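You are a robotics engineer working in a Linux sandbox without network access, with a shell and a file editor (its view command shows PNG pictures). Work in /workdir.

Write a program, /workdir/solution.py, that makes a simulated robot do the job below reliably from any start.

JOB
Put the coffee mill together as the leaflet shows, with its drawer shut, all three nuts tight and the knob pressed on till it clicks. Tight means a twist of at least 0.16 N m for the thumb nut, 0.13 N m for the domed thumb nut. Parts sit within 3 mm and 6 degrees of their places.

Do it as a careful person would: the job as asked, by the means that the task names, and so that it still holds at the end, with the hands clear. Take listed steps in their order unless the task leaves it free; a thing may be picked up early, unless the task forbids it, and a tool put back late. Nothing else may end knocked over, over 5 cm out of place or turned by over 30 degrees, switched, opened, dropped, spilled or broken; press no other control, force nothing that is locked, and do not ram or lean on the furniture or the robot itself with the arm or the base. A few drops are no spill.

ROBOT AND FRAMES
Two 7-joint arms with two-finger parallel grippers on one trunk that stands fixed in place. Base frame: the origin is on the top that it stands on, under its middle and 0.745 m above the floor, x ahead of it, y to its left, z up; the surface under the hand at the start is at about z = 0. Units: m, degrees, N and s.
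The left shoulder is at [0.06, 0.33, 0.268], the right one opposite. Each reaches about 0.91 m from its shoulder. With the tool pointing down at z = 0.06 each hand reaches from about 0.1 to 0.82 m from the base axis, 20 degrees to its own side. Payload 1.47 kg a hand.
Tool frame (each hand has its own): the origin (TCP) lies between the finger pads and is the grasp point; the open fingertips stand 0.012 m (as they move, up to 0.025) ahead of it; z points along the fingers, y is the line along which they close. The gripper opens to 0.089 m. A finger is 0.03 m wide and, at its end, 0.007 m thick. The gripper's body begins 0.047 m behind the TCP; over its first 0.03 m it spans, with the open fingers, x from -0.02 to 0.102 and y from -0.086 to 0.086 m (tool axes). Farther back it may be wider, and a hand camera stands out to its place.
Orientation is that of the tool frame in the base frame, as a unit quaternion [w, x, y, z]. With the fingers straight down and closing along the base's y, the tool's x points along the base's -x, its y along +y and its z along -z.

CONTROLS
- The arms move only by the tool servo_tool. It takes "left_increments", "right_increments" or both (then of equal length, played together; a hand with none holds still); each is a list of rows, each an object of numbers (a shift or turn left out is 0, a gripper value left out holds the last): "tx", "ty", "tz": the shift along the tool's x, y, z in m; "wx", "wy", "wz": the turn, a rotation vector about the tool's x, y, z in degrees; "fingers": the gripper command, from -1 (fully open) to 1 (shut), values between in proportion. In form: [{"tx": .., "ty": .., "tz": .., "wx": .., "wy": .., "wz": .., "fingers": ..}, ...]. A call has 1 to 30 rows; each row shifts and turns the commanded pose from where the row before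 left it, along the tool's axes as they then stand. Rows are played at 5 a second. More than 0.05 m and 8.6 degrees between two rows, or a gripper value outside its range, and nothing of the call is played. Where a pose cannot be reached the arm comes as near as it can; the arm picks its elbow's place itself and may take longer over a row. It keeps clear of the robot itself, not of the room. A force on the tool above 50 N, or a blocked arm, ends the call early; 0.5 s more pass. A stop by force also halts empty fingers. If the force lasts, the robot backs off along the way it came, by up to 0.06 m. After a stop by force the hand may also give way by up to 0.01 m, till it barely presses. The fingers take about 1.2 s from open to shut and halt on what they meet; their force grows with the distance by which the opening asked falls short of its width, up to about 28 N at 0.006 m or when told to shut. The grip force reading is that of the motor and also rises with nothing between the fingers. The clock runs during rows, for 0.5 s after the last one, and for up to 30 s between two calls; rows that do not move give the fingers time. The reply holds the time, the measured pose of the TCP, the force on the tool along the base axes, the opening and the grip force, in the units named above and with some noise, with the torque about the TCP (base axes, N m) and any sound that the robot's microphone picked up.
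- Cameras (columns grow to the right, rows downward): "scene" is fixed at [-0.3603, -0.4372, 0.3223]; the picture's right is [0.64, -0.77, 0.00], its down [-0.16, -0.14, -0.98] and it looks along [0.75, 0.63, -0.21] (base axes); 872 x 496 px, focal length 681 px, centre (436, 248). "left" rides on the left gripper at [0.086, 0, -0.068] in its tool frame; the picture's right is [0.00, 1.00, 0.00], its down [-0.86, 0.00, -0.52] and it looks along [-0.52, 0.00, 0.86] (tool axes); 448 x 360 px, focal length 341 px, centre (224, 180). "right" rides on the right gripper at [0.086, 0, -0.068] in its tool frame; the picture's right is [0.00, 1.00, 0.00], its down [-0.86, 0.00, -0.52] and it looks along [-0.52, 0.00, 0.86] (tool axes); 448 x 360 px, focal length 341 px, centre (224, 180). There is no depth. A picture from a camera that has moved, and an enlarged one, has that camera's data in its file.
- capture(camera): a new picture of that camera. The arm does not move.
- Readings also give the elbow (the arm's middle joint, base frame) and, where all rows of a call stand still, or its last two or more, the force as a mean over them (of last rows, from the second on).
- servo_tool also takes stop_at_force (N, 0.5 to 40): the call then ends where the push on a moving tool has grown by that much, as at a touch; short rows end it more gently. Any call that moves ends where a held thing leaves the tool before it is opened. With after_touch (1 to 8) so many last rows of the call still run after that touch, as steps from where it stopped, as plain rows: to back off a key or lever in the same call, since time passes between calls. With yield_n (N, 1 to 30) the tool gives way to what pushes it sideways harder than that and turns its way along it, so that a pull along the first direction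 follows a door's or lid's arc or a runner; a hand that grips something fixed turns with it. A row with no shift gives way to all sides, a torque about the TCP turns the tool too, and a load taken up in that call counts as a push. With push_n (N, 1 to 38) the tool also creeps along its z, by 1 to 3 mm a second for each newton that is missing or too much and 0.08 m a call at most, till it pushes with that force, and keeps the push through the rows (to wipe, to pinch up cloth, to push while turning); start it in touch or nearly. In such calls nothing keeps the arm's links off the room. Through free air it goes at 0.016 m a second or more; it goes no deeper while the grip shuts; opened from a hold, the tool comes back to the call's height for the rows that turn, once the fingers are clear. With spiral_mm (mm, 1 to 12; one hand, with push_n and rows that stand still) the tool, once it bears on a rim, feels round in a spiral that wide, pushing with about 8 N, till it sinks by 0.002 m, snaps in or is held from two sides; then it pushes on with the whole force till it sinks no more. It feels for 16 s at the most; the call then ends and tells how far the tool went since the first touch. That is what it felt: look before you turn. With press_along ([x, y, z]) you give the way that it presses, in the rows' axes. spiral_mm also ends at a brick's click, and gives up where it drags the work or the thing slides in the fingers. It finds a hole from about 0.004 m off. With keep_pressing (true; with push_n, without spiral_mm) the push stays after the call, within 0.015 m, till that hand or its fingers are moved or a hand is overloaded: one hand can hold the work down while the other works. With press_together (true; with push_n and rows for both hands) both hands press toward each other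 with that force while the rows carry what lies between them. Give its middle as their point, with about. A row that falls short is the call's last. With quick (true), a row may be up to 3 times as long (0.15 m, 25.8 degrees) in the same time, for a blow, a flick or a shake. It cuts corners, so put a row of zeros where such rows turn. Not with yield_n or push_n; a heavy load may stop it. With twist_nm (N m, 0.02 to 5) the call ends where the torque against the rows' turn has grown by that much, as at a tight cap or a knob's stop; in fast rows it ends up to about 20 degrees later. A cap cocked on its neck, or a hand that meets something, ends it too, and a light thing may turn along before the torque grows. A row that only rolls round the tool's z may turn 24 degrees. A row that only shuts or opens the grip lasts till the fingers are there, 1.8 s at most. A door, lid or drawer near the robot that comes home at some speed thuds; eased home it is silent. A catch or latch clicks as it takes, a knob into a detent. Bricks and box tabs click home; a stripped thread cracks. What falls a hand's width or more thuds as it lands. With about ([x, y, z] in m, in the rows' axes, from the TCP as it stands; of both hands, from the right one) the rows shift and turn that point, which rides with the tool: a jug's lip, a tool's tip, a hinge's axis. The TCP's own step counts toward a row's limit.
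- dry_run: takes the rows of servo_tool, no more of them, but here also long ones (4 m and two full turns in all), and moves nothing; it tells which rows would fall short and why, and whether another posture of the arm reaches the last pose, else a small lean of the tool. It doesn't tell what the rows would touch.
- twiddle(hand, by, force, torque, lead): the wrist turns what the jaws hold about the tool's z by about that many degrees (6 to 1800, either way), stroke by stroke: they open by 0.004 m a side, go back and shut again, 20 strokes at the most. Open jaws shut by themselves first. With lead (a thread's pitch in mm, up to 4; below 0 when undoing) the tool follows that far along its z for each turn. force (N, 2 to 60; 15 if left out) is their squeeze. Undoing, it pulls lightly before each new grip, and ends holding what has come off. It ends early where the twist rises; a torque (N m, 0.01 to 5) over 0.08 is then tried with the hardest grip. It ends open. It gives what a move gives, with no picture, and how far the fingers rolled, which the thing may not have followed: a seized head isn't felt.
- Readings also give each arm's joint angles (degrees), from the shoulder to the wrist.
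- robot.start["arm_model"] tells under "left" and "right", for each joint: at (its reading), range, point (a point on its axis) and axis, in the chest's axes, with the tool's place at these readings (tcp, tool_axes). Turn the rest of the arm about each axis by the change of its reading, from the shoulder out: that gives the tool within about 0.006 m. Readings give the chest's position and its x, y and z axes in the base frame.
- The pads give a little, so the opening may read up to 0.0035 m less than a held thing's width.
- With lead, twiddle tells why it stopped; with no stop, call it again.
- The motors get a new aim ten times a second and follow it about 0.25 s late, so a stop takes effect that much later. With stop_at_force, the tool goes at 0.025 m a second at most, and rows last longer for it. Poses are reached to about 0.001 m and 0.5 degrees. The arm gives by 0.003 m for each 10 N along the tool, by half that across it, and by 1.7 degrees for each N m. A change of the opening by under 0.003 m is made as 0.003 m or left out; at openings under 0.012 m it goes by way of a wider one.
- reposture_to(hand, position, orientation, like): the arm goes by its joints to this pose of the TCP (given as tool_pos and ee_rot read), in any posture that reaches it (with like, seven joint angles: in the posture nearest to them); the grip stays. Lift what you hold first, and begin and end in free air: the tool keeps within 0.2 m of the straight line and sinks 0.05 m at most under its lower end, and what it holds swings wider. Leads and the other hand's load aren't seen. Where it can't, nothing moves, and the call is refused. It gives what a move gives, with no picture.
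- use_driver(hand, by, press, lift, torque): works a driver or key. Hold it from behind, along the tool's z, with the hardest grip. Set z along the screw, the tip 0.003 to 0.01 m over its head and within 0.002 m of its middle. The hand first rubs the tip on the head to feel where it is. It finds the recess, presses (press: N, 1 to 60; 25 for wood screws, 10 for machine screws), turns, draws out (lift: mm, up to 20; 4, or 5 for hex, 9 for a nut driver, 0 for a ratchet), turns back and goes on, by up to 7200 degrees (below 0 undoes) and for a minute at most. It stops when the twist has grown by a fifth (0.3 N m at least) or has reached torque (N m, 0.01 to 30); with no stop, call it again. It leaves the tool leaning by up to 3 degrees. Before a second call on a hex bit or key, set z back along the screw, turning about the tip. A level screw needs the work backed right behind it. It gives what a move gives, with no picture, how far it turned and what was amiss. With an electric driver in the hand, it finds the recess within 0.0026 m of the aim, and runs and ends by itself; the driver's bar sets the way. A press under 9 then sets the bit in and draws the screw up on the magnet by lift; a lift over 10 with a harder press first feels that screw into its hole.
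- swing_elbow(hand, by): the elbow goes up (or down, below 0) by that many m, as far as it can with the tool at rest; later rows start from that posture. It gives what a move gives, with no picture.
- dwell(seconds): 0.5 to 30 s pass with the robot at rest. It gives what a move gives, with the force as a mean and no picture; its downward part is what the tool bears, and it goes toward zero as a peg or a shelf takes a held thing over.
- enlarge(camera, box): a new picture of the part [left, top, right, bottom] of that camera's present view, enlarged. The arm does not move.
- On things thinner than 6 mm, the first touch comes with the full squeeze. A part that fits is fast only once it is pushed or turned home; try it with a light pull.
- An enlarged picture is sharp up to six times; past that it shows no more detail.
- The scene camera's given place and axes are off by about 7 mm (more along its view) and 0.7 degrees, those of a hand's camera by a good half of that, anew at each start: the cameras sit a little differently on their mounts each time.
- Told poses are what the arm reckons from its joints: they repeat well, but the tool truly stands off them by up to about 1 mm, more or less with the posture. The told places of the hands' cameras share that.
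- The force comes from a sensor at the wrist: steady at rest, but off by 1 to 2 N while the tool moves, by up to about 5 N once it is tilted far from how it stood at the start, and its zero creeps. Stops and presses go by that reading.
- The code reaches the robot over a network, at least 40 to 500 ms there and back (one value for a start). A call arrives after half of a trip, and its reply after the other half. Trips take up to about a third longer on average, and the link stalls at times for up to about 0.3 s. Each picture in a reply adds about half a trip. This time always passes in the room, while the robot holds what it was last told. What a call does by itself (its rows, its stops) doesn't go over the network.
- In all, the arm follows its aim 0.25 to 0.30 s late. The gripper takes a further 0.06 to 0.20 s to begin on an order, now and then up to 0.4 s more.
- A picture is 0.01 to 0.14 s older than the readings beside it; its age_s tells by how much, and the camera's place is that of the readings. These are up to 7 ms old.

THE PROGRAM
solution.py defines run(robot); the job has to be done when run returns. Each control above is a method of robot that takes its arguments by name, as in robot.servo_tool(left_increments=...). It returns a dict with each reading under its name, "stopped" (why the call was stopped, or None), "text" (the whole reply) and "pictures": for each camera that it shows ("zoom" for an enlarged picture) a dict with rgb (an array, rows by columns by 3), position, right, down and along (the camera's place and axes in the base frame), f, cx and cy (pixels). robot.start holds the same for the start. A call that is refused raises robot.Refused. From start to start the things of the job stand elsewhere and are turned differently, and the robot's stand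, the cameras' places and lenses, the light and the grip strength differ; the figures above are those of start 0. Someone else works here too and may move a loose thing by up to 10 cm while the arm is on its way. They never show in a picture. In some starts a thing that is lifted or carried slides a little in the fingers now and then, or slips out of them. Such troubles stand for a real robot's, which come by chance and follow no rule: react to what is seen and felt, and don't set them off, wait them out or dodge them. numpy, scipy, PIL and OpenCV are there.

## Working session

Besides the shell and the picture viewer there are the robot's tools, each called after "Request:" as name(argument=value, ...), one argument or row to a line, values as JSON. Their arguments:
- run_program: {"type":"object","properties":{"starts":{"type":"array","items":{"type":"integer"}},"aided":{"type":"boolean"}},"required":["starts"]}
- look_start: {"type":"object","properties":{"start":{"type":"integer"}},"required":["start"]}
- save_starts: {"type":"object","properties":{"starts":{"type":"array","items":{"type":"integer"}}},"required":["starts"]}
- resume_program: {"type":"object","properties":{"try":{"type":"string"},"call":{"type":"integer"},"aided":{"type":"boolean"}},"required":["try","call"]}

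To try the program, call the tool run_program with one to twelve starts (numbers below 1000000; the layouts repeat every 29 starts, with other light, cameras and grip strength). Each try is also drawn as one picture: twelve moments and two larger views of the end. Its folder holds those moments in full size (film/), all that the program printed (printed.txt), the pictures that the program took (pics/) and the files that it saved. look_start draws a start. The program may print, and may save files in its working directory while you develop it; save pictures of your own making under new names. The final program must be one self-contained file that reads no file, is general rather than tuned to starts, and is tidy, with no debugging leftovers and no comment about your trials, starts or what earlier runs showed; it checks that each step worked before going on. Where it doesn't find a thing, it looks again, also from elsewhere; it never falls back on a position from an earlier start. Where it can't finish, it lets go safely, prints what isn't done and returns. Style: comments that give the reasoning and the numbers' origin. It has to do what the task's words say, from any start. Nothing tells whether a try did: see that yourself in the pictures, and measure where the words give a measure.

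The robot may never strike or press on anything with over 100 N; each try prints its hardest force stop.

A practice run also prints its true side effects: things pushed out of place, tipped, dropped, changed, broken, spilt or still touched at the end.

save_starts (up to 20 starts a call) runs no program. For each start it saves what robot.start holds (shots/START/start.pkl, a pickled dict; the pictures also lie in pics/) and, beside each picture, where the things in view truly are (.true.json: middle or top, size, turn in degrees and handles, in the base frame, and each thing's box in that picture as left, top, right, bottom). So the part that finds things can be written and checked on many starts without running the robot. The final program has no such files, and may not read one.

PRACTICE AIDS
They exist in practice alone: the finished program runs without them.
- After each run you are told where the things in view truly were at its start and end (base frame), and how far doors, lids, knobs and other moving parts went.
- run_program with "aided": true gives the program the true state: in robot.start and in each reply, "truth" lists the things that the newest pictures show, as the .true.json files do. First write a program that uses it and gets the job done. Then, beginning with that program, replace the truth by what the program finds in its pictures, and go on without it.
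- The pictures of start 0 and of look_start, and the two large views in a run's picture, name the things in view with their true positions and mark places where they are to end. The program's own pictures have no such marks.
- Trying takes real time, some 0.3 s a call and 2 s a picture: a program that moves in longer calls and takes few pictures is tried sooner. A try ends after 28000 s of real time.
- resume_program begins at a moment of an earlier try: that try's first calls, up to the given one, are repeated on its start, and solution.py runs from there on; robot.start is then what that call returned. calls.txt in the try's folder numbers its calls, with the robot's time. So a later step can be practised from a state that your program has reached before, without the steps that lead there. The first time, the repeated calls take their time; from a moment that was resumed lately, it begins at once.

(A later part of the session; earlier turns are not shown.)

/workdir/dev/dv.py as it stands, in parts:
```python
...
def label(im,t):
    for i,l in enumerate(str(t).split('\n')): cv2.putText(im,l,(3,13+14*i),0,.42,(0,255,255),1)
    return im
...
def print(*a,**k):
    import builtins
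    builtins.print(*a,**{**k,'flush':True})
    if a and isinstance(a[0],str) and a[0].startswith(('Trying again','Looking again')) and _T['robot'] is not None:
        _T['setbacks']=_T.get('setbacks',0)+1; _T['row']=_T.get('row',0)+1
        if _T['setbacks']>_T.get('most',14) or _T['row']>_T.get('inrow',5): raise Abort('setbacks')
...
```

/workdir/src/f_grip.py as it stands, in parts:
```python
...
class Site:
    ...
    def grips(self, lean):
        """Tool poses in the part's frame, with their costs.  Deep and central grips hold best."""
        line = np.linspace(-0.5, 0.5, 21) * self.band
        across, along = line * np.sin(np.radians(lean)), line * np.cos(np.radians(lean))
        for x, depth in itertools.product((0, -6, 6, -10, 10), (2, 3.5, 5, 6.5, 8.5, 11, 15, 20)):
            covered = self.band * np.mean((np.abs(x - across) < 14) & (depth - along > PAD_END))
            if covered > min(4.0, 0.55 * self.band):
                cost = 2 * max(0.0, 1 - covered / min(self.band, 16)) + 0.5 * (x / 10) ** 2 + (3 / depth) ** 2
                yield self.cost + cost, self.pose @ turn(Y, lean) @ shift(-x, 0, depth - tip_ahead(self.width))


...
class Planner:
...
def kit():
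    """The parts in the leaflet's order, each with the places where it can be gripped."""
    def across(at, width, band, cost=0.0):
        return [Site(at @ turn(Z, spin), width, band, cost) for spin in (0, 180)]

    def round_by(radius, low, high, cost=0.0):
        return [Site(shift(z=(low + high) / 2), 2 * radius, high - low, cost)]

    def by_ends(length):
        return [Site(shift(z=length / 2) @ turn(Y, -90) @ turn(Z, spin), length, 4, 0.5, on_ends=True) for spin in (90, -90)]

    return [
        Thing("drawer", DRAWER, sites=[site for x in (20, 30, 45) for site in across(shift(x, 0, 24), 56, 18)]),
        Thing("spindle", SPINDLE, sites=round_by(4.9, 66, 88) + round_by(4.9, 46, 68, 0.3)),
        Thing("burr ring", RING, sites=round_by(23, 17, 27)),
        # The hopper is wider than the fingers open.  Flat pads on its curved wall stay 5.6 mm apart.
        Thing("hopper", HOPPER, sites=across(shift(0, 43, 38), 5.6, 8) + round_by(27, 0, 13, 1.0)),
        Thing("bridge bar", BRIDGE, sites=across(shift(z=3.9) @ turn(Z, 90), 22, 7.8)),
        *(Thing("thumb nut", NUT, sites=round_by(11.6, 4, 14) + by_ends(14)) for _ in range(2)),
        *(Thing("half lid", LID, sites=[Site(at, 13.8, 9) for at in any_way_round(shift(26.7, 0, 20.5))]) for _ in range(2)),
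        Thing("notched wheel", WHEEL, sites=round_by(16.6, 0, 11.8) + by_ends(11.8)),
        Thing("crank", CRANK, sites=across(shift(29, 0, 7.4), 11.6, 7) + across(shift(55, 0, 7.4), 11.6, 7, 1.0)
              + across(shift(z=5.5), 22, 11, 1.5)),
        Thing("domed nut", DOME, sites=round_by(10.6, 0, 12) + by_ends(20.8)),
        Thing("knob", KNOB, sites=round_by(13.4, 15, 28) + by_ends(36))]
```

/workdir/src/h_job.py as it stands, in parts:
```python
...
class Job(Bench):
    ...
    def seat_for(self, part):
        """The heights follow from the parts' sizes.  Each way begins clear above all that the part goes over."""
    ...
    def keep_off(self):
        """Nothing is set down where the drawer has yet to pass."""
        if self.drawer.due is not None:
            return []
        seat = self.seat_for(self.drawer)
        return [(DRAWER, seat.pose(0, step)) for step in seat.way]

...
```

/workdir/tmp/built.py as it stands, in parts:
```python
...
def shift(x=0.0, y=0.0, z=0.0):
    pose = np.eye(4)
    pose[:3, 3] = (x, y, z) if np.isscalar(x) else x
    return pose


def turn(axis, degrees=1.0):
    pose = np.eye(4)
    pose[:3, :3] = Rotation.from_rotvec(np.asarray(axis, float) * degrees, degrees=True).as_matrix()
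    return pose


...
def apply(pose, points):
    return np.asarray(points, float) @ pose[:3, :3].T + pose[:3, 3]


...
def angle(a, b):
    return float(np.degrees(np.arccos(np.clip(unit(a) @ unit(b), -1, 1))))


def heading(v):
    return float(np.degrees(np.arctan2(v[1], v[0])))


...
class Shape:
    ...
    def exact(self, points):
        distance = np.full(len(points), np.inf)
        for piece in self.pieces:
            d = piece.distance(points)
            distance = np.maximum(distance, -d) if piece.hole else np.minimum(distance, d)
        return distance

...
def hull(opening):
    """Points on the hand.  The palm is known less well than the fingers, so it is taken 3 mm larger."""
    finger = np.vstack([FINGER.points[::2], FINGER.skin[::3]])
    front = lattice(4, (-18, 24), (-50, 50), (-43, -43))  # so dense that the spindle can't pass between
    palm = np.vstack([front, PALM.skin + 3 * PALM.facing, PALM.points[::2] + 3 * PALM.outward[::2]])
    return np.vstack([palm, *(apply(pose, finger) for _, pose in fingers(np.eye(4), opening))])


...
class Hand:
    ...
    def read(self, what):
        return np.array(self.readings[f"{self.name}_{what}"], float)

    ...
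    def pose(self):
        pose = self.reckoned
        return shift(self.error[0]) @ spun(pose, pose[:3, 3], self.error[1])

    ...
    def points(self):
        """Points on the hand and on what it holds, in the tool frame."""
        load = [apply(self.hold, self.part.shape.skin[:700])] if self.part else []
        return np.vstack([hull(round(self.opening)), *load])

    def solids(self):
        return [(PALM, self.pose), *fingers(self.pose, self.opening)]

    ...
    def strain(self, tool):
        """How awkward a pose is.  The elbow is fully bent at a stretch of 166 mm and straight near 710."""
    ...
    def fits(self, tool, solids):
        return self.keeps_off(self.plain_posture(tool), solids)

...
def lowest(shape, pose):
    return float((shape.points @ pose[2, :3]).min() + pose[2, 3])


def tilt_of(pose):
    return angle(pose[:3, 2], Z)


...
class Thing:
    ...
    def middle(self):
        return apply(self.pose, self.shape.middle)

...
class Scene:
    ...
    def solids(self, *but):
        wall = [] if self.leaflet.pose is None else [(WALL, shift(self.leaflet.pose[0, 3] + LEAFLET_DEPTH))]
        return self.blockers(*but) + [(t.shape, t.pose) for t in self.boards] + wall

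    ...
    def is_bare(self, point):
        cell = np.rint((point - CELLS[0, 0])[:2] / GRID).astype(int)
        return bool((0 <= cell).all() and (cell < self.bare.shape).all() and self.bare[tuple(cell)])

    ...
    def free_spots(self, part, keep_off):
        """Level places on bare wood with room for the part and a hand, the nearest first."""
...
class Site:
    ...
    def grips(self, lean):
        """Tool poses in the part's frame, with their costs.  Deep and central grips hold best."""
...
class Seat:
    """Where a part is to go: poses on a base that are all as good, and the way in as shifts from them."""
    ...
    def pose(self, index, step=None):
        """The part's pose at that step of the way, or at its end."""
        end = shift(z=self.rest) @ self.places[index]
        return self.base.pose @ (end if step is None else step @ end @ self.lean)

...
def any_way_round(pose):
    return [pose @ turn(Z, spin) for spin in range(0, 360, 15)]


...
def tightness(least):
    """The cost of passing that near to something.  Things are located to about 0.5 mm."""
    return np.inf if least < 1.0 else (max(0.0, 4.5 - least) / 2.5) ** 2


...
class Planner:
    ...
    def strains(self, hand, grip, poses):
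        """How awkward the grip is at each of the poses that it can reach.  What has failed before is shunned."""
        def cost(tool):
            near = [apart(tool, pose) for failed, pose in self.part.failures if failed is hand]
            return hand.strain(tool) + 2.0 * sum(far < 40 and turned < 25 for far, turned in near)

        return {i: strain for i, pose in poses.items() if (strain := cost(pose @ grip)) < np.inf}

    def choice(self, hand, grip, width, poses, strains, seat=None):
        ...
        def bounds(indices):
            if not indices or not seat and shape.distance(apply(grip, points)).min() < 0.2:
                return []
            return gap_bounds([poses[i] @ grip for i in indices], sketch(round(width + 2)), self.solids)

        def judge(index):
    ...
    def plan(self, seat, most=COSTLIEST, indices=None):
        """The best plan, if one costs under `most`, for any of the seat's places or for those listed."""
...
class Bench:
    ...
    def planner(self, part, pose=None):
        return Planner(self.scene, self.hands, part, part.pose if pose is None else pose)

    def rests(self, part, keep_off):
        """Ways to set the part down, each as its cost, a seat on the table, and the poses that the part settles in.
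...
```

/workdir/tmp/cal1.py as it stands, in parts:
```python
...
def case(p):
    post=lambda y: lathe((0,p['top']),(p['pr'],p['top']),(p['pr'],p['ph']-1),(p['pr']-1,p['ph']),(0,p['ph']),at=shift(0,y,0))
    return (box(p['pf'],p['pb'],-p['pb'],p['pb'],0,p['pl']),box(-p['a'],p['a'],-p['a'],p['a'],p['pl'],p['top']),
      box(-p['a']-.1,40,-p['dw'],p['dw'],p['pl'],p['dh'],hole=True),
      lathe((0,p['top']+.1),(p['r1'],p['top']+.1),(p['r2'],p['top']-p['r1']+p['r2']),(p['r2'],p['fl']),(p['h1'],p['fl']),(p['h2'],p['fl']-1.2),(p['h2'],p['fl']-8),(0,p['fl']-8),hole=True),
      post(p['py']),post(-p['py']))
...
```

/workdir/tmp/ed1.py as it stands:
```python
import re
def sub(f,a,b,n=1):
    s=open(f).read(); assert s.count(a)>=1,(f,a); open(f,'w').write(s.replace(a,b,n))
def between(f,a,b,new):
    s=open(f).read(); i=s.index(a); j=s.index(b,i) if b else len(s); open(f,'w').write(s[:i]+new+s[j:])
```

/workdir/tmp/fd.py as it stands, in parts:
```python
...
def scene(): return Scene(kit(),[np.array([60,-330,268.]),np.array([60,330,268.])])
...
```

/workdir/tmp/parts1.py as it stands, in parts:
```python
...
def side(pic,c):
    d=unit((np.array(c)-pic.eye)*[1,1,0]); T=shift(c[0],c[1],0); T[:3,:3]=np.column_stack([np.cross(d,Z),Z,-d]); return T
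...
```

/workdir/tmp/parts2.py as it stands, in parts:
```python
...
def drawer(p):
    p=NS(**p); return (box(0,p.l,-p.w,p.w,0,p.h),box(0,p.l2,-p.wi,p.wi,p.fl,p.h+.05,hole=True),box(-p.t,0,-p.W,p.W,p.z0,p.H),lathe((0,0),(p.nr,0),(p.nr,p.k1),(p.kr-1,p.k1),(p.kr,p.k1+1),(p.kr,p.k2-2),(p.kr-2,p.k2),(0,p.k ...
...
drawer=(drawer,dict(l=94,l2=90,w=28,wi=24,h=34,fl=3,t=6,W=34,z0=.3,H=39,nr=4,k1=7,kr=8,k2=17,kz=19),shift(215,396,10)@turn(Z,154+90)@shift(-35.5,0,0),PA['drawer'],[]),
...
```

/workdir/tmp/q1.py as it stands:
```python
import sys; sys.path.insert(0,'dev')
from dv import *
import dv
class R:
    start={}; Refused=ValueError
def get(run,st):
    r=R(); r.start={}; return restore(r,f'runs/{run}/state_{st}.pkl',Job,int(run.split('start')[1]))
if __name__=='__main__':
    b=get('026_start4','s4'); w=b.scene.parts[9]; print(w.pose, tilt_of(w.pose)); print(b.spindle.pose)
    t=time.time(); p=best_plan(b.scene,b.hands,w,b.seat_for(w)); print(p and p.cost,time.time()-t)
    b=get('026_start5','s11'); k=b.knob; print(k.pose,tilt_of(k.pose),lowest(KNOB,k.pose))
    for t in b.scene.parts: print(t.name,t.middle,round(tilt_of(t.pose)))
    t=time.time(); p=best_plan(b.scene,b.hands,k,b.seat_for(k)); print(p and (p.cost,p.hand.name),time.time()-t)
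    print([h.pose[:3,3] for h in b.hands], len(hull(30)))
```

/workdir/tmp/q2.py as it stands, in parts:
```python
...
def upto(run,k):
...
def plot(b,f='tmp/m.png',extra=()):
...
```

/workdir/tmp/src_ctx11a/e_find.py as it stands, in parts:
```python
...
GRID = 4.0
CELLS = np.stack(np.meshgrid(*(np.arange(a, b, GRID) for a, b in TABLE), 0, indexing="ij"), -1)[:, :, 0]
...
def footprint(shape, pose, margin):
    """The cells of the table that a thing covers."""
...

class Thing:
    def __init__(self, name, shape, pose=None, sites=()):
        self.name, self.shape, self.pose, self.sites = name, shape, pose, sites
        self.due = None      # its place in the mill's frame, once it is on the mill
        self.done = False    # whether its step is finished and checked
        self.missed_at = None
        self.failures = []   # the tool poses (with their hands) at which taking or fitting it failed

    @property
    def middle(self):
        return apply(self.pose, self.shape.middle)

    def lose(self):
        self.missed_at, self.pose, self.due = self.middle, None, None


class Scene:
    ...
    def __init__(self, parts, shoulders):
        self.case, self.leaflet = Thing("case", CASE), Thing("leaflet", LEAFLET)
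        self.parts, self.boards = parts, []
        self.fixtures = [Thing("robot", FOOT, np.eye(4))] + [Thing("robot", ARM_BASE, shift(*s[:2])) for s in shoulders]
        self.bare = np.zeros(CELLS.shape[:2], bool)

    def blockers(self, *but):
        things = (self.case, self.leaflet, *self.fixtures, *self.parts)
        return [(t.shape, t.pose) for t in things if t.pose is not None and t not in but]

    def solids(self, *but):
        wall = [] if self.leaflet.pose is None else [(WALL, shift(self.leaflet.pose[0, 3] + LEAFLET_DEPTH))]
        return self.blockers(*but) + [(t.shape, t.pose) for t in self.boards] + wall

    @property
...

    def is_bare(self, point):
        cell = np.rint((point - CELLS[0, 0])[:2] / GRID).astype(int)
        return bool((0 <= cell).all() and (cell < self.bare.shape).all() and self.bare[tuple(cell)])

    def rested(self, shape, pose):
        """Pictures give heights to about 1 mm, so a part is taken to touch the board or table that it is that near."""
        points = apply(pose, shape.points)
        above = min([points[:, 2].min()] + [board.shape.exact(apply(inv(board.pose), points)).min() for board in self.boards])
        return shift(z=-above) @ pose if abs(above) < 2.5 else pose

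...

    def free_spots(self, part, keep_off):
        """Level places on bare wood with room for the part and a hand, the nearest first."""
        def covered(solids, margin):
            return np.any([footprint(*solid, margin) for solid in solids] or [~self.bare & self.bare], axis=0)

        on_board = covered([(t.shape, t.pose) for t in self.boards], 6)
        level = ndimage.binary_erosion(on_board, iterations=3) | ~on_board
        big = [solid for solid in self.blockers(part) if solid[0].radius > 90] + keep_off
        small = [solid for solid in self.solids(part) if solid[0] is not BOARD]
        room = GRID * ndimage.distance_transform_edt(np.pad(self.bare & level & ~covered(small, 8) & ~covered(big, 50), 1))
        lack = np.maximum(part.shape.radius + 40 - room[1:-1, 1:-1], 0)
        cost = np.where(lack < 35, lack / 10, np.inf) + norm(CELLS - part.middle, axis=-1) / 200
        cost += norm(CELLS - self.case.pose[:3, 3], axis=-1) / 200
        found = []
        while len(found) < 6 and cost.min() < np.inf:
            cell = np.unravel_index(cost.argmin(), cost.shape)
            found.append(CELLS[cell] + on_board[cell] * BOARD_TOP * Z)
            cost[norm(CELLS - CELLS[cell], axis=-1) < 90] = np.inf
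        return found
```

View /workdir/tmp/m.png

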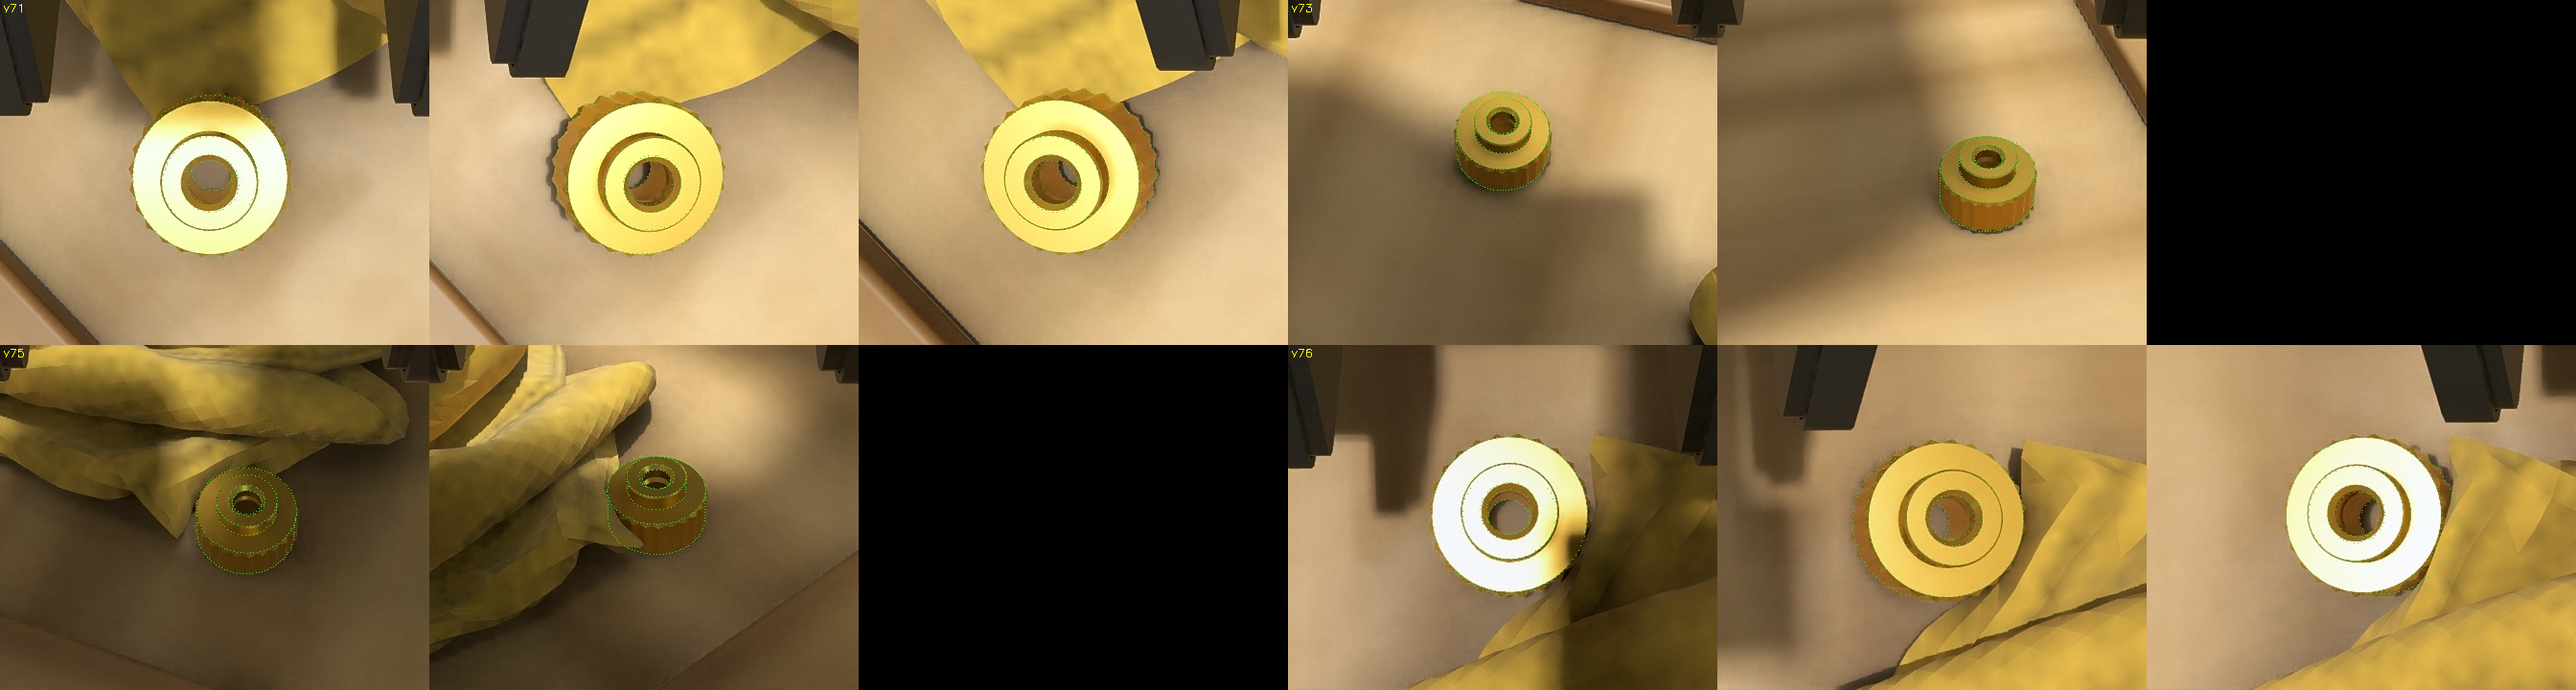

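```bash
cd /workdir && cat > tmp/fl1.py <<'E'
import os; os.environ['OMP_NUM_THREADS']=os.environ['OPENBLAS_NUM_THREADS']='1'
import sys; sys.path.insert(0,'tmp')
from q2 import *
k=int(sys.argv[1]); rng=np.random.default_rng(int(sys.argv[2]))
runs=[d.split('/')[1] for d in sorted(glob.glob('runs/0[23]*_start*/state_found.pkl')) if int(d.split('/')[1][:3])>=25]
MAN=[(0,0),(3,0),(6,0),(10,0),(15,0),(0,20),(0,12),(3,12)]
print(MAN)
for trial in range(int(sys.argv[3])):
    run=rng.choice(runs); b=upto(run,k); sc=b.scene; p=sc.parts[k]; home=p.middle
    while True:
        T=turn(Y,180); xy=home[:2]+rng.uniform(-60,60,2); T=shift(*(xy-apply(T,p.shape.middle)[:2]),-lowest(p.shape,T))@T
        P=apply(T,p.shape.skin); ins=max((bd.shape.exact(apply(inv(bd.pose),P*[1,1,0]+[0,0,5]))<0).mean() for bd in sc.boards if bd.shape is BOARD)
        T=shift(z=10*(ins>.9))@T
        if sc.is_bare(np.r_[xy,0]) and gap(apply(T,p.shape.skin)+Z,sc.solids(p))>.5: break
    p.pose=T; shape=p.shape; t0=time.process_time()
    def at(spot, pose, drop=0.0): return shift(spot + (drop - lowest(shape, pose)) * Z - apply(pose, shape.middle) * [1, 1, 0]) @ pose
    pl=b.planner(p); spots_=sc.free_spots(p,[]); table=Thing('t',None,np.eye(4)); out=[]
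    for drop,skew in MAN:
        places=[at(s,spin@turn(Y,90+skew),drop) for s in spots_ for spin in any_way_round(np.eye(4))]
        seat=Seat(table,places,[(0,0,35),(0,0,6)]); plan=pl.plan(seat)
        out.append('   -      ' if not plan else f"{plan.cost:4.1f} {angle((plan.start@plan.grip)[:3,2],-Z):2.0f}/{angle((seat.pose(plan.index)@plan.grip)[:3,2],-Z):2.0f}")
    print(run[4:].ljust(8),p.middle.round(),' | '.join(out),f'{time.process_time()-t0:.0f}s',flush=True)
E
(timeout 500 python3 tmp/fl1.py 5 1 10 > tmp/o1.txt 2>&1 & timeout 500 python3 tmp/fl1.py 11 2 10 > tmp/o2.txt 2>&1; wait); cat tmp/o1.txt tmp/o2.txt
```

```text
[(0, 0), (3, 0), (6, 0), (10, 0), (15, 0), (0, 20), (0, 12), (3, 12)]
start15  [445.   5.   7.]    -       |    -       |    -       |    -       |    -       |    -       |    -       |    -       5s
start18  [143. -15.   7.]    -       |    -       |    -       |    -       |    -       |    -       |    -       |    -       3s
start7   [ 232. -130.   17.]    -       |    -       |    -       |    -       |    -       |    -       |    -       |    -       9s
start0   [181. 113.   7.]    -       |    -       |    -       |    -       |    -       |    -       |    -       |    -       5s
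start3   [233. -75.  17.]    -       |    -       |    -       |    -       |    -       |    -       |    -       |    -       5s
start12  [261.  45.  17.]    -       |    -       |    -       |    -       |    -       |    -       |    -       |    -       5s
start3   [242.  19.   7.]    -       |    -       |    -       |    -       |    -       |    -       |    -       |    -       4s
start12  [345.  42.  17.]    -       |    -       |    -       |  8.2 45/45 |  8.1 45/45 |  8.8 45/25 |    -       |  9.2 45/33 16s
start12  [262. -26.  17.]    -       |    -       |    -       |  8.3 45/45 |  8.2 45/45 |  8.8 45/25 |    -       |  9.3 45/33 15s
start19  [199. -24.   7.]    -       |    -       |    -       |    -       |    -       |    -       |    -       |    -       3s
[(0, 0), (3, 0), (6, 0), (10, 0), (15, 0), (0, 20), (0, 12), (3, 12)]
start46  [ 194. -114.   10.]    -       |  6.6 60/30 |  4.5 60/30 |  4.0 45/45 |  3.4 45/45 |  3.6 60/10 |  4.9 60/18 |  3.8 60/18 21s
start11  [ 317. -240.   10.]    -       |  7.8 60/30 |  4.6 60/30 |  3.7 60/30 |  3.4 45/45 |  3.4 60/10 |  5.1 60/18 |  3.5 60/18 19s
start7   [ 506. -242.   10.]    -       |  8.2 60/30 |  4.7 60/30 |  3.7 60/30 |  3.4 45/45 |  3.4 60/10 |  5.1 60/18 |  3.5 60/18 17s
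start27  [ 368. -225.   20.]  8.5 75/15 |  5.3 75/15 |  4.5 60/30 |  3.6 60/30 |  3.2 45/45 |  3.2 60/10 |  4.8 75/ 3 |  3.4 60/18 26s
start56  [ 393. -188.   20.]  8.3 75/15 |  5.3 75/15 |  4.6 60/30 |  3.7 60/30 |  3.3 45/45 |  3.4 60/10 |  4.8 75/ 3 |  3.5 60/18 31s
start9   [ 556. -209.   10.]    -       |  7.6 60/30 |  4.6 60/30 |  3.7 60/30 |  3.4 45/45 |  3.3 60/10 |  4.9 60/18 |  3.5 60/18 17s
start1   [ 345. -267.   20.]  8.9 75/15 |  5.9 75/15 |  4.7 60/30 |  3.8 60/30 |  3.5 45/45 |  3.5 60/10 |  5.1 60/18 |  3.6 60/18 24s
start5   [ 179. -108.   10.]    -       |  7.8 60/30 |  4.6 60/30 |  3.7 60/30 |  3.4 45/45 |  3.4 60/10 |  5.1 60/18 |  3.5 60/18 17s
start10  [291. -57.  20.]    -       |  6.1 60/30 |  4.1 60/30 |  3.7 60/30 |  3.3 45/45 |  3.2 60/10 |  4.4 60/18 |  3.3 60/18 25s
start14  [ 146. -135.   10.]    -       |  7.3 60/30 |  4.4 60/30 |  3.7 60/30 |  3.7 45/45 |  3.3 60/10 |  4.7 60/18 |  3.4 60/18 13s
```

```bash
cd /workdir && cp -r src tmp/src_ctx12a && python3 - <<'E'
import sys; sys.path.insert(0,'tmp')
from ed1 import *
sub('src/f_grip.py','''        for x, depth in itertools.product((0, -6, 6, -10, 10), (2, 3.5, 5, 6.5, 8.5, 11, 15, 20)):
''','''        corners = itertools.product((-13, 13), (2, 3.5))  # for leaning fingers, on what is as low as 10 mm
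        for x, depth in (*itertools.product((0, -6, 6, -10, 10), (2, 3.5, 5, 6.5, 8.5, 11, 15, 20)), *corners):
''')
E
sed -i 's/^MAN=.*/MAN=[(0,0),(3,0),(6,0),(10,0),(15,0),(0,20),(0,15),(3,15)]/' tmp/fl1.py
(timeout 500 python3 tmp/fl1.py 5 1 10 > tmp/o1.txt 2>&1 & timeout 500 python3 tmp/fl1.py 5 2 10 > tmp/o2.txt 2>&1; wait); cat tmp/o1.txt tmp/o2.txt
```

```text
[(0, 0), (3, 0), (6, 0), (10, 0), (15, 0), (0, 20), (0, 15), (3, 15)]
start15  [445.   5.   7.]    -       |    -       |    -       |    -       |  7.5 45/45 |    -       |    -       |    -       6s
start18  [143. -15.   7.]    -       |    -       |    -       |    -       |  6.8 45/45 |    -       |    -       |    -       5s
start7   [ 232. -130.   17.]    -       |    -       |  8.4 60/30 |  7.0 60/30 |  6.8 45/45 |  6.5 60/10 |  7.0 60/15 |  6.5 60/15 14s
start0   [181. 113.   7.]    -       |    -       |    -       |    -       |  6.5 45/45 |    -       |    -       |    -       8s
start3   [233. -75.  17.]    -       |    -       |  8.7 60/30 |  7.0 60/30 |  7.0 60/30 |  6.5 60/10 |  7.2 60/15 |  6.6 60/15 8s
start12  [261.  45.  17.]    -       |    -       |  7.3 60/30 |  6.1 60/30 |  5.9 45/45 |  5.6 60/10 |  6.0 60/15 |  5.7 60/15 8s
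start3   [242.  19.   7.]    -       |    -       |    -       |    -       |  9.2 45/45 |    -       |    -       |    -       5s
start12  [345.  42.  17.]    -       |    -       |  7.2 60/30 |  5.9 60/30 |  5.7 45/45 |  5.4 60/10 |  5.9 60/15 |  5.5 60/15 16s
start12  [262. -26.  17.]    -       |    -       |  7.2 60/30 |  6.0 60/30 |  5.7 45/45 |  5.5 60/10 |  5.9 60/15 |  5.6 60/15 15s
start19  [199. -24.   7.]    -       |    -       |    -       | 11.5 45/45 |  9.3 45/45 |    -       |    -       | 10.8 45/30 5s
[(0, 0), (3, 0), (6, 0), (10, 0), (15, 0), (0, 20), (0, 15), (3, 15)]
start46  [196. -29.   7.]    -       |    -       |    -       |    -       |    -       |    -       |    -       |    -       7s
start11  [287.  -1.  17.]    -       |    -       |  9.2 60/30 |  7.0 60/30 |  6.9 45/45 |  6.5 60/10 |  7.6 60/15 |  6.6 60/15 18s
start49  [254. -82.  17.]    -       |    -       |  8.6 60/30 |  7.0 60/30 |  7.0 60/30 |  6.5 60/10 |  7.2 60/15 |  6.6 60/15 15s
start1   [174. -39.   7.]    -       |    -       |    -       |    -       |  8.1 45/45 |    -       |    -       |    -       6s
start10  [281.  27.  17.]    -       |    -       |  8.6 60/30 |  7.0 60/30 |  6.5 45/45 |  6.5 60/10 |  7.3 60/15 |  6.6 60/15 19s
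start14  [556. -97.   7.]    -       |    -       |  8.7 60/30 |  6.7 60/30 |  6.5 45/45 |  6.2 60/10 |  7.1 60/15 |  6.3 60/15 5s
start15  [471. -46.  17.]    -       |    -       |  9.1 60/30 |  6.9 60/30 |  6.8 45/45 |  6.5 60/10 |  7.6 60/15 |  6.5 60/15 15s
start46  [247. -30.  17.]    -       |    -       |  8.6 60/30 |  8.2 60/30 |  7.7 45/45 |  7.7 60/10 |  7.9 60/15 |  7.8 60/15 9s
start14  [502. -71.   7.]    -       |    -       |    -       |    -       |  6.5 45/45 |    -       |    -       |    -       5s
start49  [227. -37.  17.]    -       |    -       |  9.3 60/30 |  8.2 60/30 |  7.7 45/45 |  7.7 60/10 |  8.0 60/15 |  7.8 60/15 16s
```

```bash
cd /workdir && grep -v "^#[0-9]* \(base\|in hand\|candidate\|mount\)" runs/032_start41/printed.txt | grep -v "^ \[" | cut -c1-170 | sed -n 4,100p; python3 - <<'E'
import sys; sys.path.insert(0,'tmp')
from q2 import *
b=get('032_start41','found'); plot(b,extra=[b.drawer.middle])
print(b.drawer.pose[:3,3],heading(b.drawer.pose[:,0]),tilt_of(b.drawer.pose),b.scene.case.pose[:3,3],heading(b.scene.case.pose[:,0]))
E
```

```text
drawer ([166.0, 489.0, 29.0], 1); spindle ([430.0, 339.0, 66.0], 0); burr ring ([281.0, 409.0, 23.0], 0); hopper ([372.0, 443.0, 30.0], 0); bridge bar ([329.0, -31.0, 22.
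=== saved found at call 169  t=294.8 cpu=58
real 316 MB 405
#169 nudge drawer [53. 53.  0.] 1.7 40.0 
#184 set down drawer 0.39 [ -7.7 -19.4   7.9] 14 [v1]
#194 making room burr ring [108. 608.   0.] 
#194 plan burr ring left 0.4 tilt 15 grip [-3.1  0.  33.7] 14 
#203 before pick 0.88 [0.2 0.1 0.7] 0.0 [v2]
#211 gripped False 45.9 46 [0.9 0.2 0.2] 
#227 fed True [0.3 0.7 0.1] 
#234 set down burr ring 0.87 [-0.7 -0.   0.4] 0 [v4]
#234 nudge drawer [45.  0.  0.] 0.25 20.0 
#248 set down drawer 0.67 [-32.8  -9.3  -0.1] 0 [v5]
#248 making room hopper [ 205.8 -242.5   46. ] 
#248 plan hopper left 3.2 tilt 45 grip [-5.7 43.  57.9] 14 
#257 before pick 0.79 [ 0.5 -0.9  0.7] 0.0 [v6]
#265 gripped False 4.0 5.6 [0.2 0.3 0.9] 
#282 fed True [ 0.3 -0.9 -0.8] 
#292 set down hopper 0.19 [-21.    0.6   1.1] 72 [v8]
#292 nudge drawer [45.  0.  0.] 0.25 20.0 
#307 set down drawer 0.7 [-27.7  -8.8   0.2] 1 [v9]
#307 nudge drawer [45.  0.  0.] 0.25 20.0 
#321 set down drawer 0.67 [-19.4  -9.7  -1.1] 2 [v10]
#321 nudge drawer [43.5 11.6  0. ] 0.25 20.0 
#335 set down drawer 0.68 [-22.4 -17.3  -1.2] 2 [v11]
#335 to seat drawer 8.3 tilt 30 
#335 plan drawer left 8.3 tilt 31 grip [23.8  0.  42.6] 14 
#342 before pick 0.69 [ 0.1  0.5 -0.7] 0.0 [v12]
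#348 gripped False 56.1 56 [ 0.  -0.1  0.1] 
#368 case 0.0 [0. 0. 0.] -0.0 [v15]
#381 watched 0.66 [ 0.8 -0.8 -0.4] [ 1.6 -0.5  0.8] [v16]
#382 case 0.58 [ 0.  -1.6  0.3] -0.48 [v18]
Trying again, as the drawer has slid too far in the fingers.
Trying again, as no way was found to handle the drawer.
Trying again, as no way was found to handle the drawer.
Trying again, as no way was found to handle the drawer.
Trying again, as no way was found to handle the drawer.
Not fitted: drawer, spindle, burr ring, hopper, bridge bar, thumb nut, thumb nut, half lid, half lid, notched wheel, crank, domed nut, knob.
real 989 cpu 191
[196.27 507.75  10.79] -147.90197746556706 1.3359120104984974 [293.11 193.42   0.01] 2.9976489737836407
```

View /workdir/tmp/m.png

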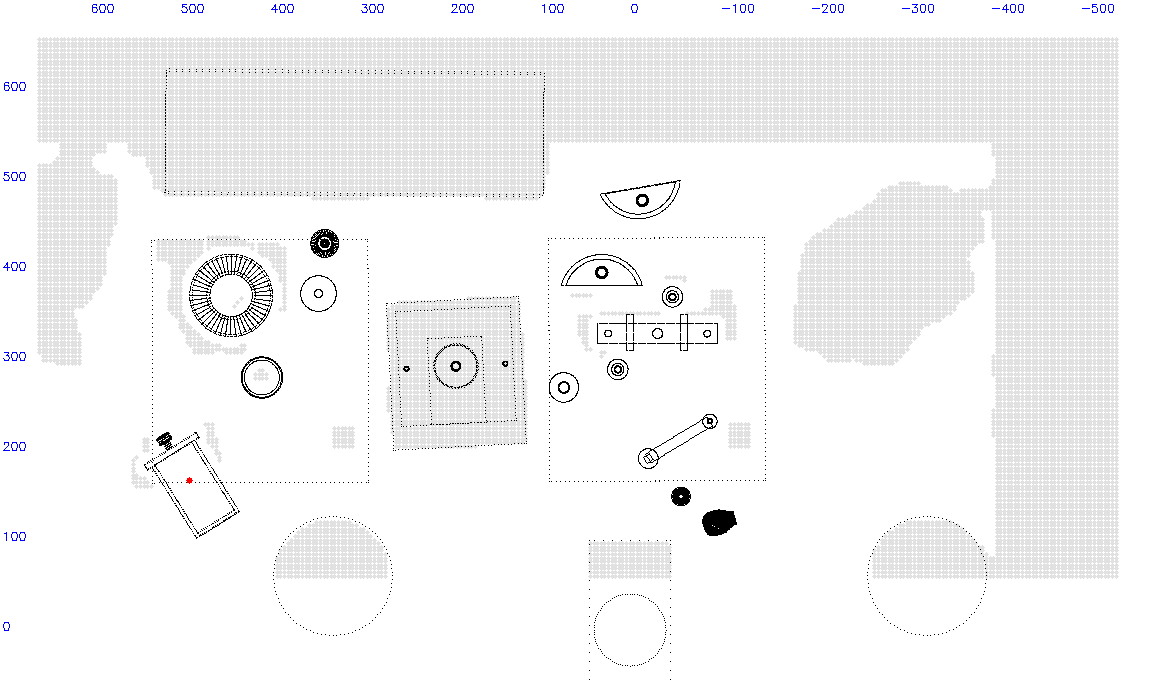

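```bash
cd /workdir && cat > tmp/d1.py <<'E'
import sys; sys.path.insert(0,'tmp')
from q2 import *
b=upto('032_start41',0); d=b.drawer; sc=b.scene; seat=b.seat_for(d)
print(sc.free_spots(d,b.keep_off()))
pl=b.planner(d); t=time.time(); print(pl.plan(seat),time.time()-t)
for extra,s,settled in b.rests(d,b.keep_off()):
    p=pl.plan(s); print(extra,len(s.places),p and (round(p.cost,1),p.hand.name,s.pose(p.index)[:3,3]))
    if len(s.places) and tilt_of(settled[0])<5:
        for i in range(0,len(settled),3):
            p=pl.plan(s,16,[i]); o=b.planner(d,settled[i]).plan(seat)
            print('  ',apply(settled[i],DRAWER.middle)[:2],round(heading(settled[i][:,0])),p and (round(p.cost,1),p.hand.name),o and (round(o.cost,1),o.hand.name,o.grip[:3,3].round(),round(angle(o.grip[:3,2],-Z))))
E
timeout 500 python3 tmp/d1.py
```

```text
[array([ 224., -232.,    0.])]
None 0.24640965461730957
0.0 9 (0.4, 'left', array([ 257.59, -223.  ,    0.  ]))
   [ 224. -232.] 150 (1.4, 'left') None
   [ 224. -232.] -165 (0.4, 'left') None
   [ 224. -232.] -120 (0.8, 'left') None
0.0 51 (2.5, 'left', array([ 207.33, -241.62,   93.35]))
```

```bash
cd /workdir && python3 - <<'E'
import sys; sys.path.insert(0,'tmp')
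from ed1 import *
sub('src/f_grip.py','''        Thing("drawer", DRAWER, sites=[site for x in (20, 30, 45) for site in across(shift(x, 0, 24), 56, 18)]),
''','''        # Held by its front, the drawer sags a little, but the hand can lean to the side.
        Thing("drawer", DRAWER, sites=[site for x in (20, 30, 45) for site in across(shift(x, 0, 24), 56, 18)]
              + [site for y in (-5, 5) for site in across(shift(-3.15, y, 34.5) @ turn(Z, 90), 6.3, 8, 3.0)]),
''')
E
cat > tmp/d2.py <<'E'
import sys; sys.path.insert(0,'tmp')
from q2 import *
for run in sys.argv[1:]:
    b=upto(run,0); d=b.drawer; sc=b.scene; seat=b.seat_for(d)
    pl=b.planner(d); t=time.time(); p=pl.plan(seat)
    print(run,p and (round(p.cost,1),p.hand.name,p.width,p.grip[:3,3].round(),round(angle(p.grip[:3,2],-Z))),round(time.time()-t,1),len(sc.free_spots(d,b.keep_off())))
E
timeout 500 python3 tmp/d2.py 032_start41 025_start1 027_start8 028_start15 028_start18 028_start21 028_start26 028_start27 027_start6; timeout 300 python3 tmp/d1.py
```

```text
032_start41 None 6.4 1
025_start1 None 6.9 2
027_start8 (np.float64(2.3), 'left', 56, array([25.,  0., 43.]), 15) 3.0 1
028_start15 (np.float64(6.3), 'left', 56, array([28.,  0., 46.]), 30) 8.6 4
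028_start18 (np.float64(7.3), 'left', 56, array([30.,  0., 39.]), 45) 5.9 1
028_start21 (np.float64(6.6), 'left', 56, array([28.,  0., 46.]), 30) 5.8 2
028_start26 (np.float64(0.4), 'left', 56, array([20.,  0., 31.]), 0) 0.1 4
028_start27 (0.3, 'left', 56, array([30.,  0., 26.]), 15) 0.1 3
027_start6 (1.1, 'left', 56, array([28.,  0., 30.]), 15) 0.1 3
[array([ 224., -232.,    0.])]
None 5.175384283065796
0.0 9 (0.4, 'left', array([ 257.59, -223.  ,    0.  ]))
   [ 224. -232.] 150 (1.4, 'left') None
   [ 224. -232.] -165 (0.4, 'left') None
   [ 224. -232.] -120 (0.8, 'left') None
0.0 51 (2.5, 'left', array([ 207.33, -241.62,   93.35]))
```

```bash
cd /workdir && cat > tmp/d3.py <<'E'
import sys; sys.path.insert(0,'tmp')
from q2 import *
for run in sys.argv[1:]:
    b=upto(run,0); d=b.drawer; sc=b.scene; seat=b.seat_for(d); pl=b.planner(d); print(run,seat.pose(0)[:3,3],round(heading(seat.pose(0)[:,0])),'drawer',d.middle,round(heading(d.pose[:,0])))
    for h in b.hands:
        for si,site in enumerate(d.sites):
            res=[]
            for lean in range(-60,61,15):
                rough=site.pose@turn(Y,lean)@shift(z=-15); st=pl.strains(h,rough,{0:seat.pose(0)})
                if not st: continue
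                best=np.inf
                for c,g in sorted(site.grips(lean),key=lambda x:x[0]):
                    if c+st[0]>best: break
                    ch=pl.choice(h,g,site.width,[seat.pose(0)],dict(st),seat)
                    if tightness(ch.bounds([0])[0])<np.inf:
                        room,_=ch.judge(0)
                        if ch.strains: best=min(best,c+st[0]+room)
                pick=h.strain(d.pose@rough)
                if best<np.inf: res.append(f'{lean}:{best:.1f}({pick:.1f})')
            if res: print('  ',h.name,si,res)
E
timeout 550 python3 tmp/d3.py 032_start41 025_start1
```

```text
032_start41 [167.78 186.86  12.01] 3 drawer [166.49 488.97  29.24] -148
   right 2 ['30:5.2(inf)']
   left 0 ['30:4.6(inf)']
   left 2 ['30:5.2(inf)']
025_start1 [171.83  40.54  12.  ] 0 drawer [234.36 333.74  29.3 ] 100
   right 0 ['0:0.2(inf)', '15:0.4(inf)', '30:3.1(inf)']
   right 1 ['-15:2.9(inf)', '0:0.0(inf)', '15:2.6(inf)']
   right 2 ['0:0.1(inf)', '15:0.5(inf)', '30:3.7(inf)']
   right 3 ['-15:2.0(inf)', '0:0.0(inf)', '15:0.4(inf)']
   right 4 ['0:0.3(inf)', '15:3.6(inf)']
   right 5 ['-15:3.5(inf)', '0:0.2(inf)', '15:0.4(inf)']
   left 0 ['0:0.2(inf)', '15:0.6(inf)', '30:3.4(inf)']
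   left 1 ['-15:2.9(inf)', '0:0.0(inf)', '15:1.0(3.2)']
   left 2 ['0:0.1(inf)', '15:0.7(inf)', '30:4.0(inf)']
   left 3 ['-15:2.0(inf)', '0:0.0(inf)', '15:0.4(inf)']
   left 4 ['0:0.3(inf)', '15:3.9(inf)']
   left 5 ['-15:3.5(inf)', '0:0.2(inf)', '15:0.4(inf)']
```

```bash
cd /workdir && cat > tmp/d4.py <<'E'
import sys; sys.path.insert(0,'tmp')
from q2 import *
b=upto('032_start41',0); d=b.drawer; sc=b.scene; seat=b.seat_for(d); pl=b.planner(d); print(len(d.sites))
for h in b.hands:
  for si in (6,7):
    site=d.sites[si]
    for lean in (-45,-30,-15,15,30,45):
        rough=site.pose@turn(Y,lean)@shift(z=-15); st=h.strain(seat.pose(0)@rough)
        if st==np.inf: continue
        G=sorted(site.grips(lean),key=lambda x:x[0]); 
        r=[(round(c,1),round(gap(apply(seat.pose(0)@g,hull(14)),[(DRAWER,seat.pose(0))]),1),round(gap(apply(seat.pose(0)@g,hull(14)),pl.solids),1),h.fits(seat.pose(0,seat.way[0])@g,pl.solids)) for c,g in G[:40:5]]
        print(h.name,si,lean,round(st,1),round(h.strain(d.pose@rough),1),[tuple(map(float,x)) for x in r])
E
timeout 550 python3 tmp/d4.py
```

```text
10
right 6 -45 3.8 inf [(3.0, -2.8, 4.4, 0.0), (3.2, -2.7, 8.0, 0.0), (3.3, -2.9, 8.0, 0.0), (3.5, -1.3, 8.0, 0.0), (3.6, -3.1, 3.7, 0.0), (3.6, -0.4, 9.2, 0.0), (4.3, -0.9, 8.1, 0.0), (5.2, 0.4, 11.4, 0.0)]
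right 6 -30 3.4 inf [(3.0, -3.7, 8.0, 0.0), (3.2, -2.5, 8.0, 0.0), (3.3, -2.1, 11.5, 0.0), (3.5, -2.5, 8.0, 0.0), (3.6, -2.5, 8.0, 0.0), (3.7, -0.7, 16.3, 0.0), (4.4, 0.1, 14.3, 0.0), (5.2, 0.2, 19.6, 0.0)]
right 6 -15 3.3 inf [(3.0, -3.5, 8.6, 0.0), (3.2, -2.2, 9.3, 0.0), (3.3, -2.3, 15.7, 0.0), (3.5, -3.4, 8.0, 0.0), (3.6, -2.2, 16.6, 0.0), (3.7, -0.6, 20.0, 0.0), (4.4, 0.1, 20.0, 0.0), (5.2, 0.1, 20.0, 0.0)]
right 7 15 0.1 inf [(3.0, -3.5, 8.6, 0.0), (3.2, -2.4, 8.2, 0.0), (3.3, -2.4, 13.1, 0.0), (3.5, -2.4, 9.9, 0.0), (3.6, -2.3, 12.3, 0.0), (3.7, -1.6, 15.9, 0.0), (4.4, 0.1, 20.0, 0.0), (5.2, 0.1, 20.0, 0.0)]
right 7 30 0.6 inf [(3.0, -3.7, 8.0, 0.0), (3.2, -2.0, 8.0, 0.0), (3.3, -2.5, 8.3, 0.0), (3.5, -3.5, 8.4, 0.0), (3.6, -2.2, 13.1, 0.0), (3.7, -1.9, 9.0, 0.0), (4.4, 0.1, 14.3, 0.0), (5.2, 0.2, 20.0, 0.0)]
right 7 45 1.3 inf [(3.0, -2.8, 8.0, 0.0), (3.2, -2.6, 8.0, 0.0), (3.3, -2.8, 8.0, 0.0), (3.5, -1.3, 8.0, 0.0), (3.6, -2.8, 8.6, 0.0), (3.6, -1.9, 8.0, 0.0), (4.3, -0.9, 8.1, 0.0), (5.2, 0.4, 13.3, 0.0)]
left 6 -45 1.3 1.3 [(3.0, -2.8, 4.4, 1.0), (3.2, -2.7, 8.0, 1.0), (3.3, -2.9, 8.0, 1.0), (3.5, -1.3, 8.0, 1.0), (3.6, -3.1, 3.7, 1.0), (3.6, -0.4, 9.2, 1.0), (4.3, -0.9, 8.1, 1.0), (5.2, 0.4, 11.4, 1.0)]
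left 6 -30 0.6 0.6 [(3.0, -3.7, 8.0, 1.0), (3.2, -2.5, 8.0, 1.0), (3.3, -2.1, 11.5, 1.0), (3.5, -2.5, 8.0, 1.0), (3.6, -2.5, 8.0, 1.0), (3.7, -0.7, 16.3, 1.0), (4.4, 0.1, 14.3, 1.0), (5.2, 0.2, 19.6, 1.0)]
left 6 -15 0.5 0.2 [(3.0, -3.5, 8.6, 1.0), (3.2, -2.2, 9.3, 1.0), (3.3, -2.3, 15.7, 1.0), (3.5, -3.4, 8.0, 1.0), (3.6, -2.2, 16.6, 1.0), (3.7, -0.6, 20.0, 1.0), (4.4, 0.1, 20.0, 1.0), (5.2, 0.1, 20.0, 1.0)]
left 7 15 2.9 0.5 [(3.0, -3.5, 8.6, 1.0), (3.2, -2.4, 8.2, 1.0), (3.3, -2.4, 13.1, 1.0), (3.5, -2.4, 9.9, 1.0), (3.6, -2.3, 12.3, 1.0), (3.7, -1.6, 15.9, 1.0), (4.4, 0.1, 20.0, 1.0), (5.2, 0.1, 20.0, 1.0)]
left 7 30 3.5 1.3 [(3.0, -3.7, 8.0, 0.0), (3.2, -2.0, 8.0, 0.0), (3.3, -2.5, 8.3, 0.0), (3.5, -3.5, 8.4, 0.0), (3.6, -2.2, 13.1, 1.0), (3.7, -1.9, 9.0, 0.0), (4.4, 0.1, 14.3, 0.0), (5.2, 0.2, 20.0, 1.0)]
left 7 45 4.5 2.4 [(3.0, -2.8, 8.0, 0.0), (3.2, -2.6, 8.0, 0.0), (3.3, -2.8, 8.0, 0.0), (3.5, -1.3, 8.0, 0.0), (3.6, -2.8, 8.6, 0.0), (3.6, -1.9, 8.0, 0.0), (4.3, -0.9, 8.1, 0.0), (5.2, 0.4, 13.3, 0.0)]
```

```bash
cd /workdir && python3 - <<'E'
import sys; sys.path.insert(0,'tmp')
from ed1 import *
sub('src/f_grip.py','''        # Held by its front, the drawer sags a little, but the hand can lean to the side.
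        Thing("drawer", DRAWER, sites=[site for x in (20, 30, 45) for site in across(shift(x, 0, 24), 56, 18)]
              + [site for y in (-5, 5) for site in across(shift(-3.15, y, 34.5) @ turn(Z, 90), 6.3, 8, 3.0)]),
''','''        Thing("drawer", DRAWER, sites=[site for x in (20, 30, 45) for site in across(shift(x, 0, 24), 56, 18)]),
''')
f='src/e_find.py'
sub(f,'''class Thing:
''','''def on_map(cells, points):
    """What a map of the table holds at the points, or at its border where they lie beyond it."""
    index = np.clip(np.rint((points - CELLS[0, 0])[..., :2] / GRID), 0, np.array(cells.shape) - 1)
    return cells[tuple(index.astype(int).T)]


def depth_in(cells):
    """How far each of the marked cells lies from the nearest that isn't."""
    return GRID * ndimage.distance_transform_edt(np.pad(cells, 1))[1:-1, 1:-1]


class Heap:
    """A crumpled cloth on the marked cells, taken to rise at 45 degrees to 60 mm.  It can stand in for a Shape.

    A part may lie against its edge, so its outer 12 mm only count as a tight squeeze.
    """

    def __init__(self, cells):
        self.inside, self.skin, self.cell = depth_in(cells) - depth_in(~cells), CELLS[cells], 0.0
        low, self.high = self.skin.min(0), self.skin.max(0) + 60 * Z
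        self.middle, self.radius = (low + self.high) / 2, norm(self.high - low) / 2

    def distance(self, points):
        distance = np.maximum(0.7 * (points[:, 2] - on_map(self.inside, points)), points[:, 2] - 60)
        return np.where(distance < -12, distance, np.maximum(distance, 1.0))

    exact = distance


class Thing:
''')
sub(f,'''        self.parts, self.boards = parts, []
''','''        self.parts, self.boards, self.heaps = parts, [], []
''')
sub(f,'''        return self.blockers(*but) + [(t.shape, t.pose) for t in self.boards] + wall
''','''        return self.blockers(*but) + [(t.shape, t.pose) for t in self.boards + self.heaps] + wall
''')
between(f,'    def is_bare(self, point):','    def rested(','')
between(f,'    def free_spots(','        return found','''    def find_heaps(self):
        """What is neither bare wood nor a known thing, and is over 60 mm across, is kept away from."""
        known = np.any([footprint(*solid, 16) for solid in self.blockers() if solid[0].radius > 90], axis=0)
        other = ~self.bare & ~known & (CELLS[..., 0] < self.leaflet.pose[0, 3] + 60)
        blobs, _ = ndimage.label(ndimage.binary_opening(other, np.ones((6, 6))))
        self.heaps = [Thing("cloth", Heap(blobs == n), np.eye(4)) for n in np.unique(blobs[depth_in(blobs > 0) > 30])]

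    def free_spots(self, part, keep_off):
        """Places with room for the part and a hand, the best first, and the map of level wood that is free.

        A board is better than the table, since a leaning hand can reach down beside it.
        """
        def covered(solids, margin):
            return np.any([footprint(*solid, margin) for solid in solids] or [~self.bare & self.bare], axis=0)

        on_board = covered([(t.shape, t.pose) for t in self.boards], 6)
        level = ndimage.binary_erosion(on_board, iterations=3) | ~on_board
        big = [solid for solid in self.solids(part) if solid[0].radius > 90 and solid[0] not in (BOARD, WALL)] + keep_off
        small = [solid for solid in self.solids(part) if solid[0].radius <= 90]
        free = self.bare & level & ~covered(small, 8) & ~covered(big, 40)
        room = depth_in(free)
        cost = np.where(room > min(part.shape.radius + 5, 40), np.maximum(part.shape.radius + 40 - room, 0) / 10, np.inf)
        cost += (norm(CELLS - part.middle, axis=-1) + norm(CELLS - self.case.pose[:3, 3], axis=-1)) / 200 - on_board
        found = []
        while len(found) < 6 and cost.min() < np.inf:
            cell = np.unravel_index(cost.argmin(), cost.shape)
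            found.append(CELLS[cell] + on_board[cell] * BOARD_TOP * Z)
            cost[norm(CELLS - CELLS[cell], axis=-1) < 90] = np.inf
''')
sub(f,"        return found\n" if open(f).read().endswith("        return found\n") else "XX","        return found, free\n") if False else None
E
cat tmp/ed1.py; tail -8 src/e_find.py; grep -n "def rested" -B3 src/e_find.py
```

```text
import re
def sub(f,a,b,n=1):
    s=open(f).read(); assert s.count(a)>=1,(f,a); open(f,'w').write(s.replace(a,b,n))
def between(f,a,b,new):
    s=open(f).read(); i=s.index(a); j=s.index(b,i) if b else len(s); open(f,'w').write(s[:i]+new+s[j:])
        cost = np.where(room > min(part.shape.radius + 5, 40), np.maximum(part.shape.radius + 40 - room, 0) / 10, np.inf)
        cost += (norm(CELLS - part.middle, axis=-1) + norm(CELLS - self.case.pose[:3, 3], axis=-1)) / 200 - on_board
        found = []
        while len(found) < 6 and cost.min() < np.inf:
            cell = np.unravel_index(cost.argmin(), cost.shape)
            found.append(CELLS[cell] + on_board[cell] * BOARD_TOP * Z)
            cost[norm(CELLS - CELLS[cell], axis=-1) < 90] = np.inf
        return found
252-    def mill(self):
253-        return [self.case] + [part for part in self.parts if part.due is not None]
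254-
255:    def rested(self, shape, pose):
```

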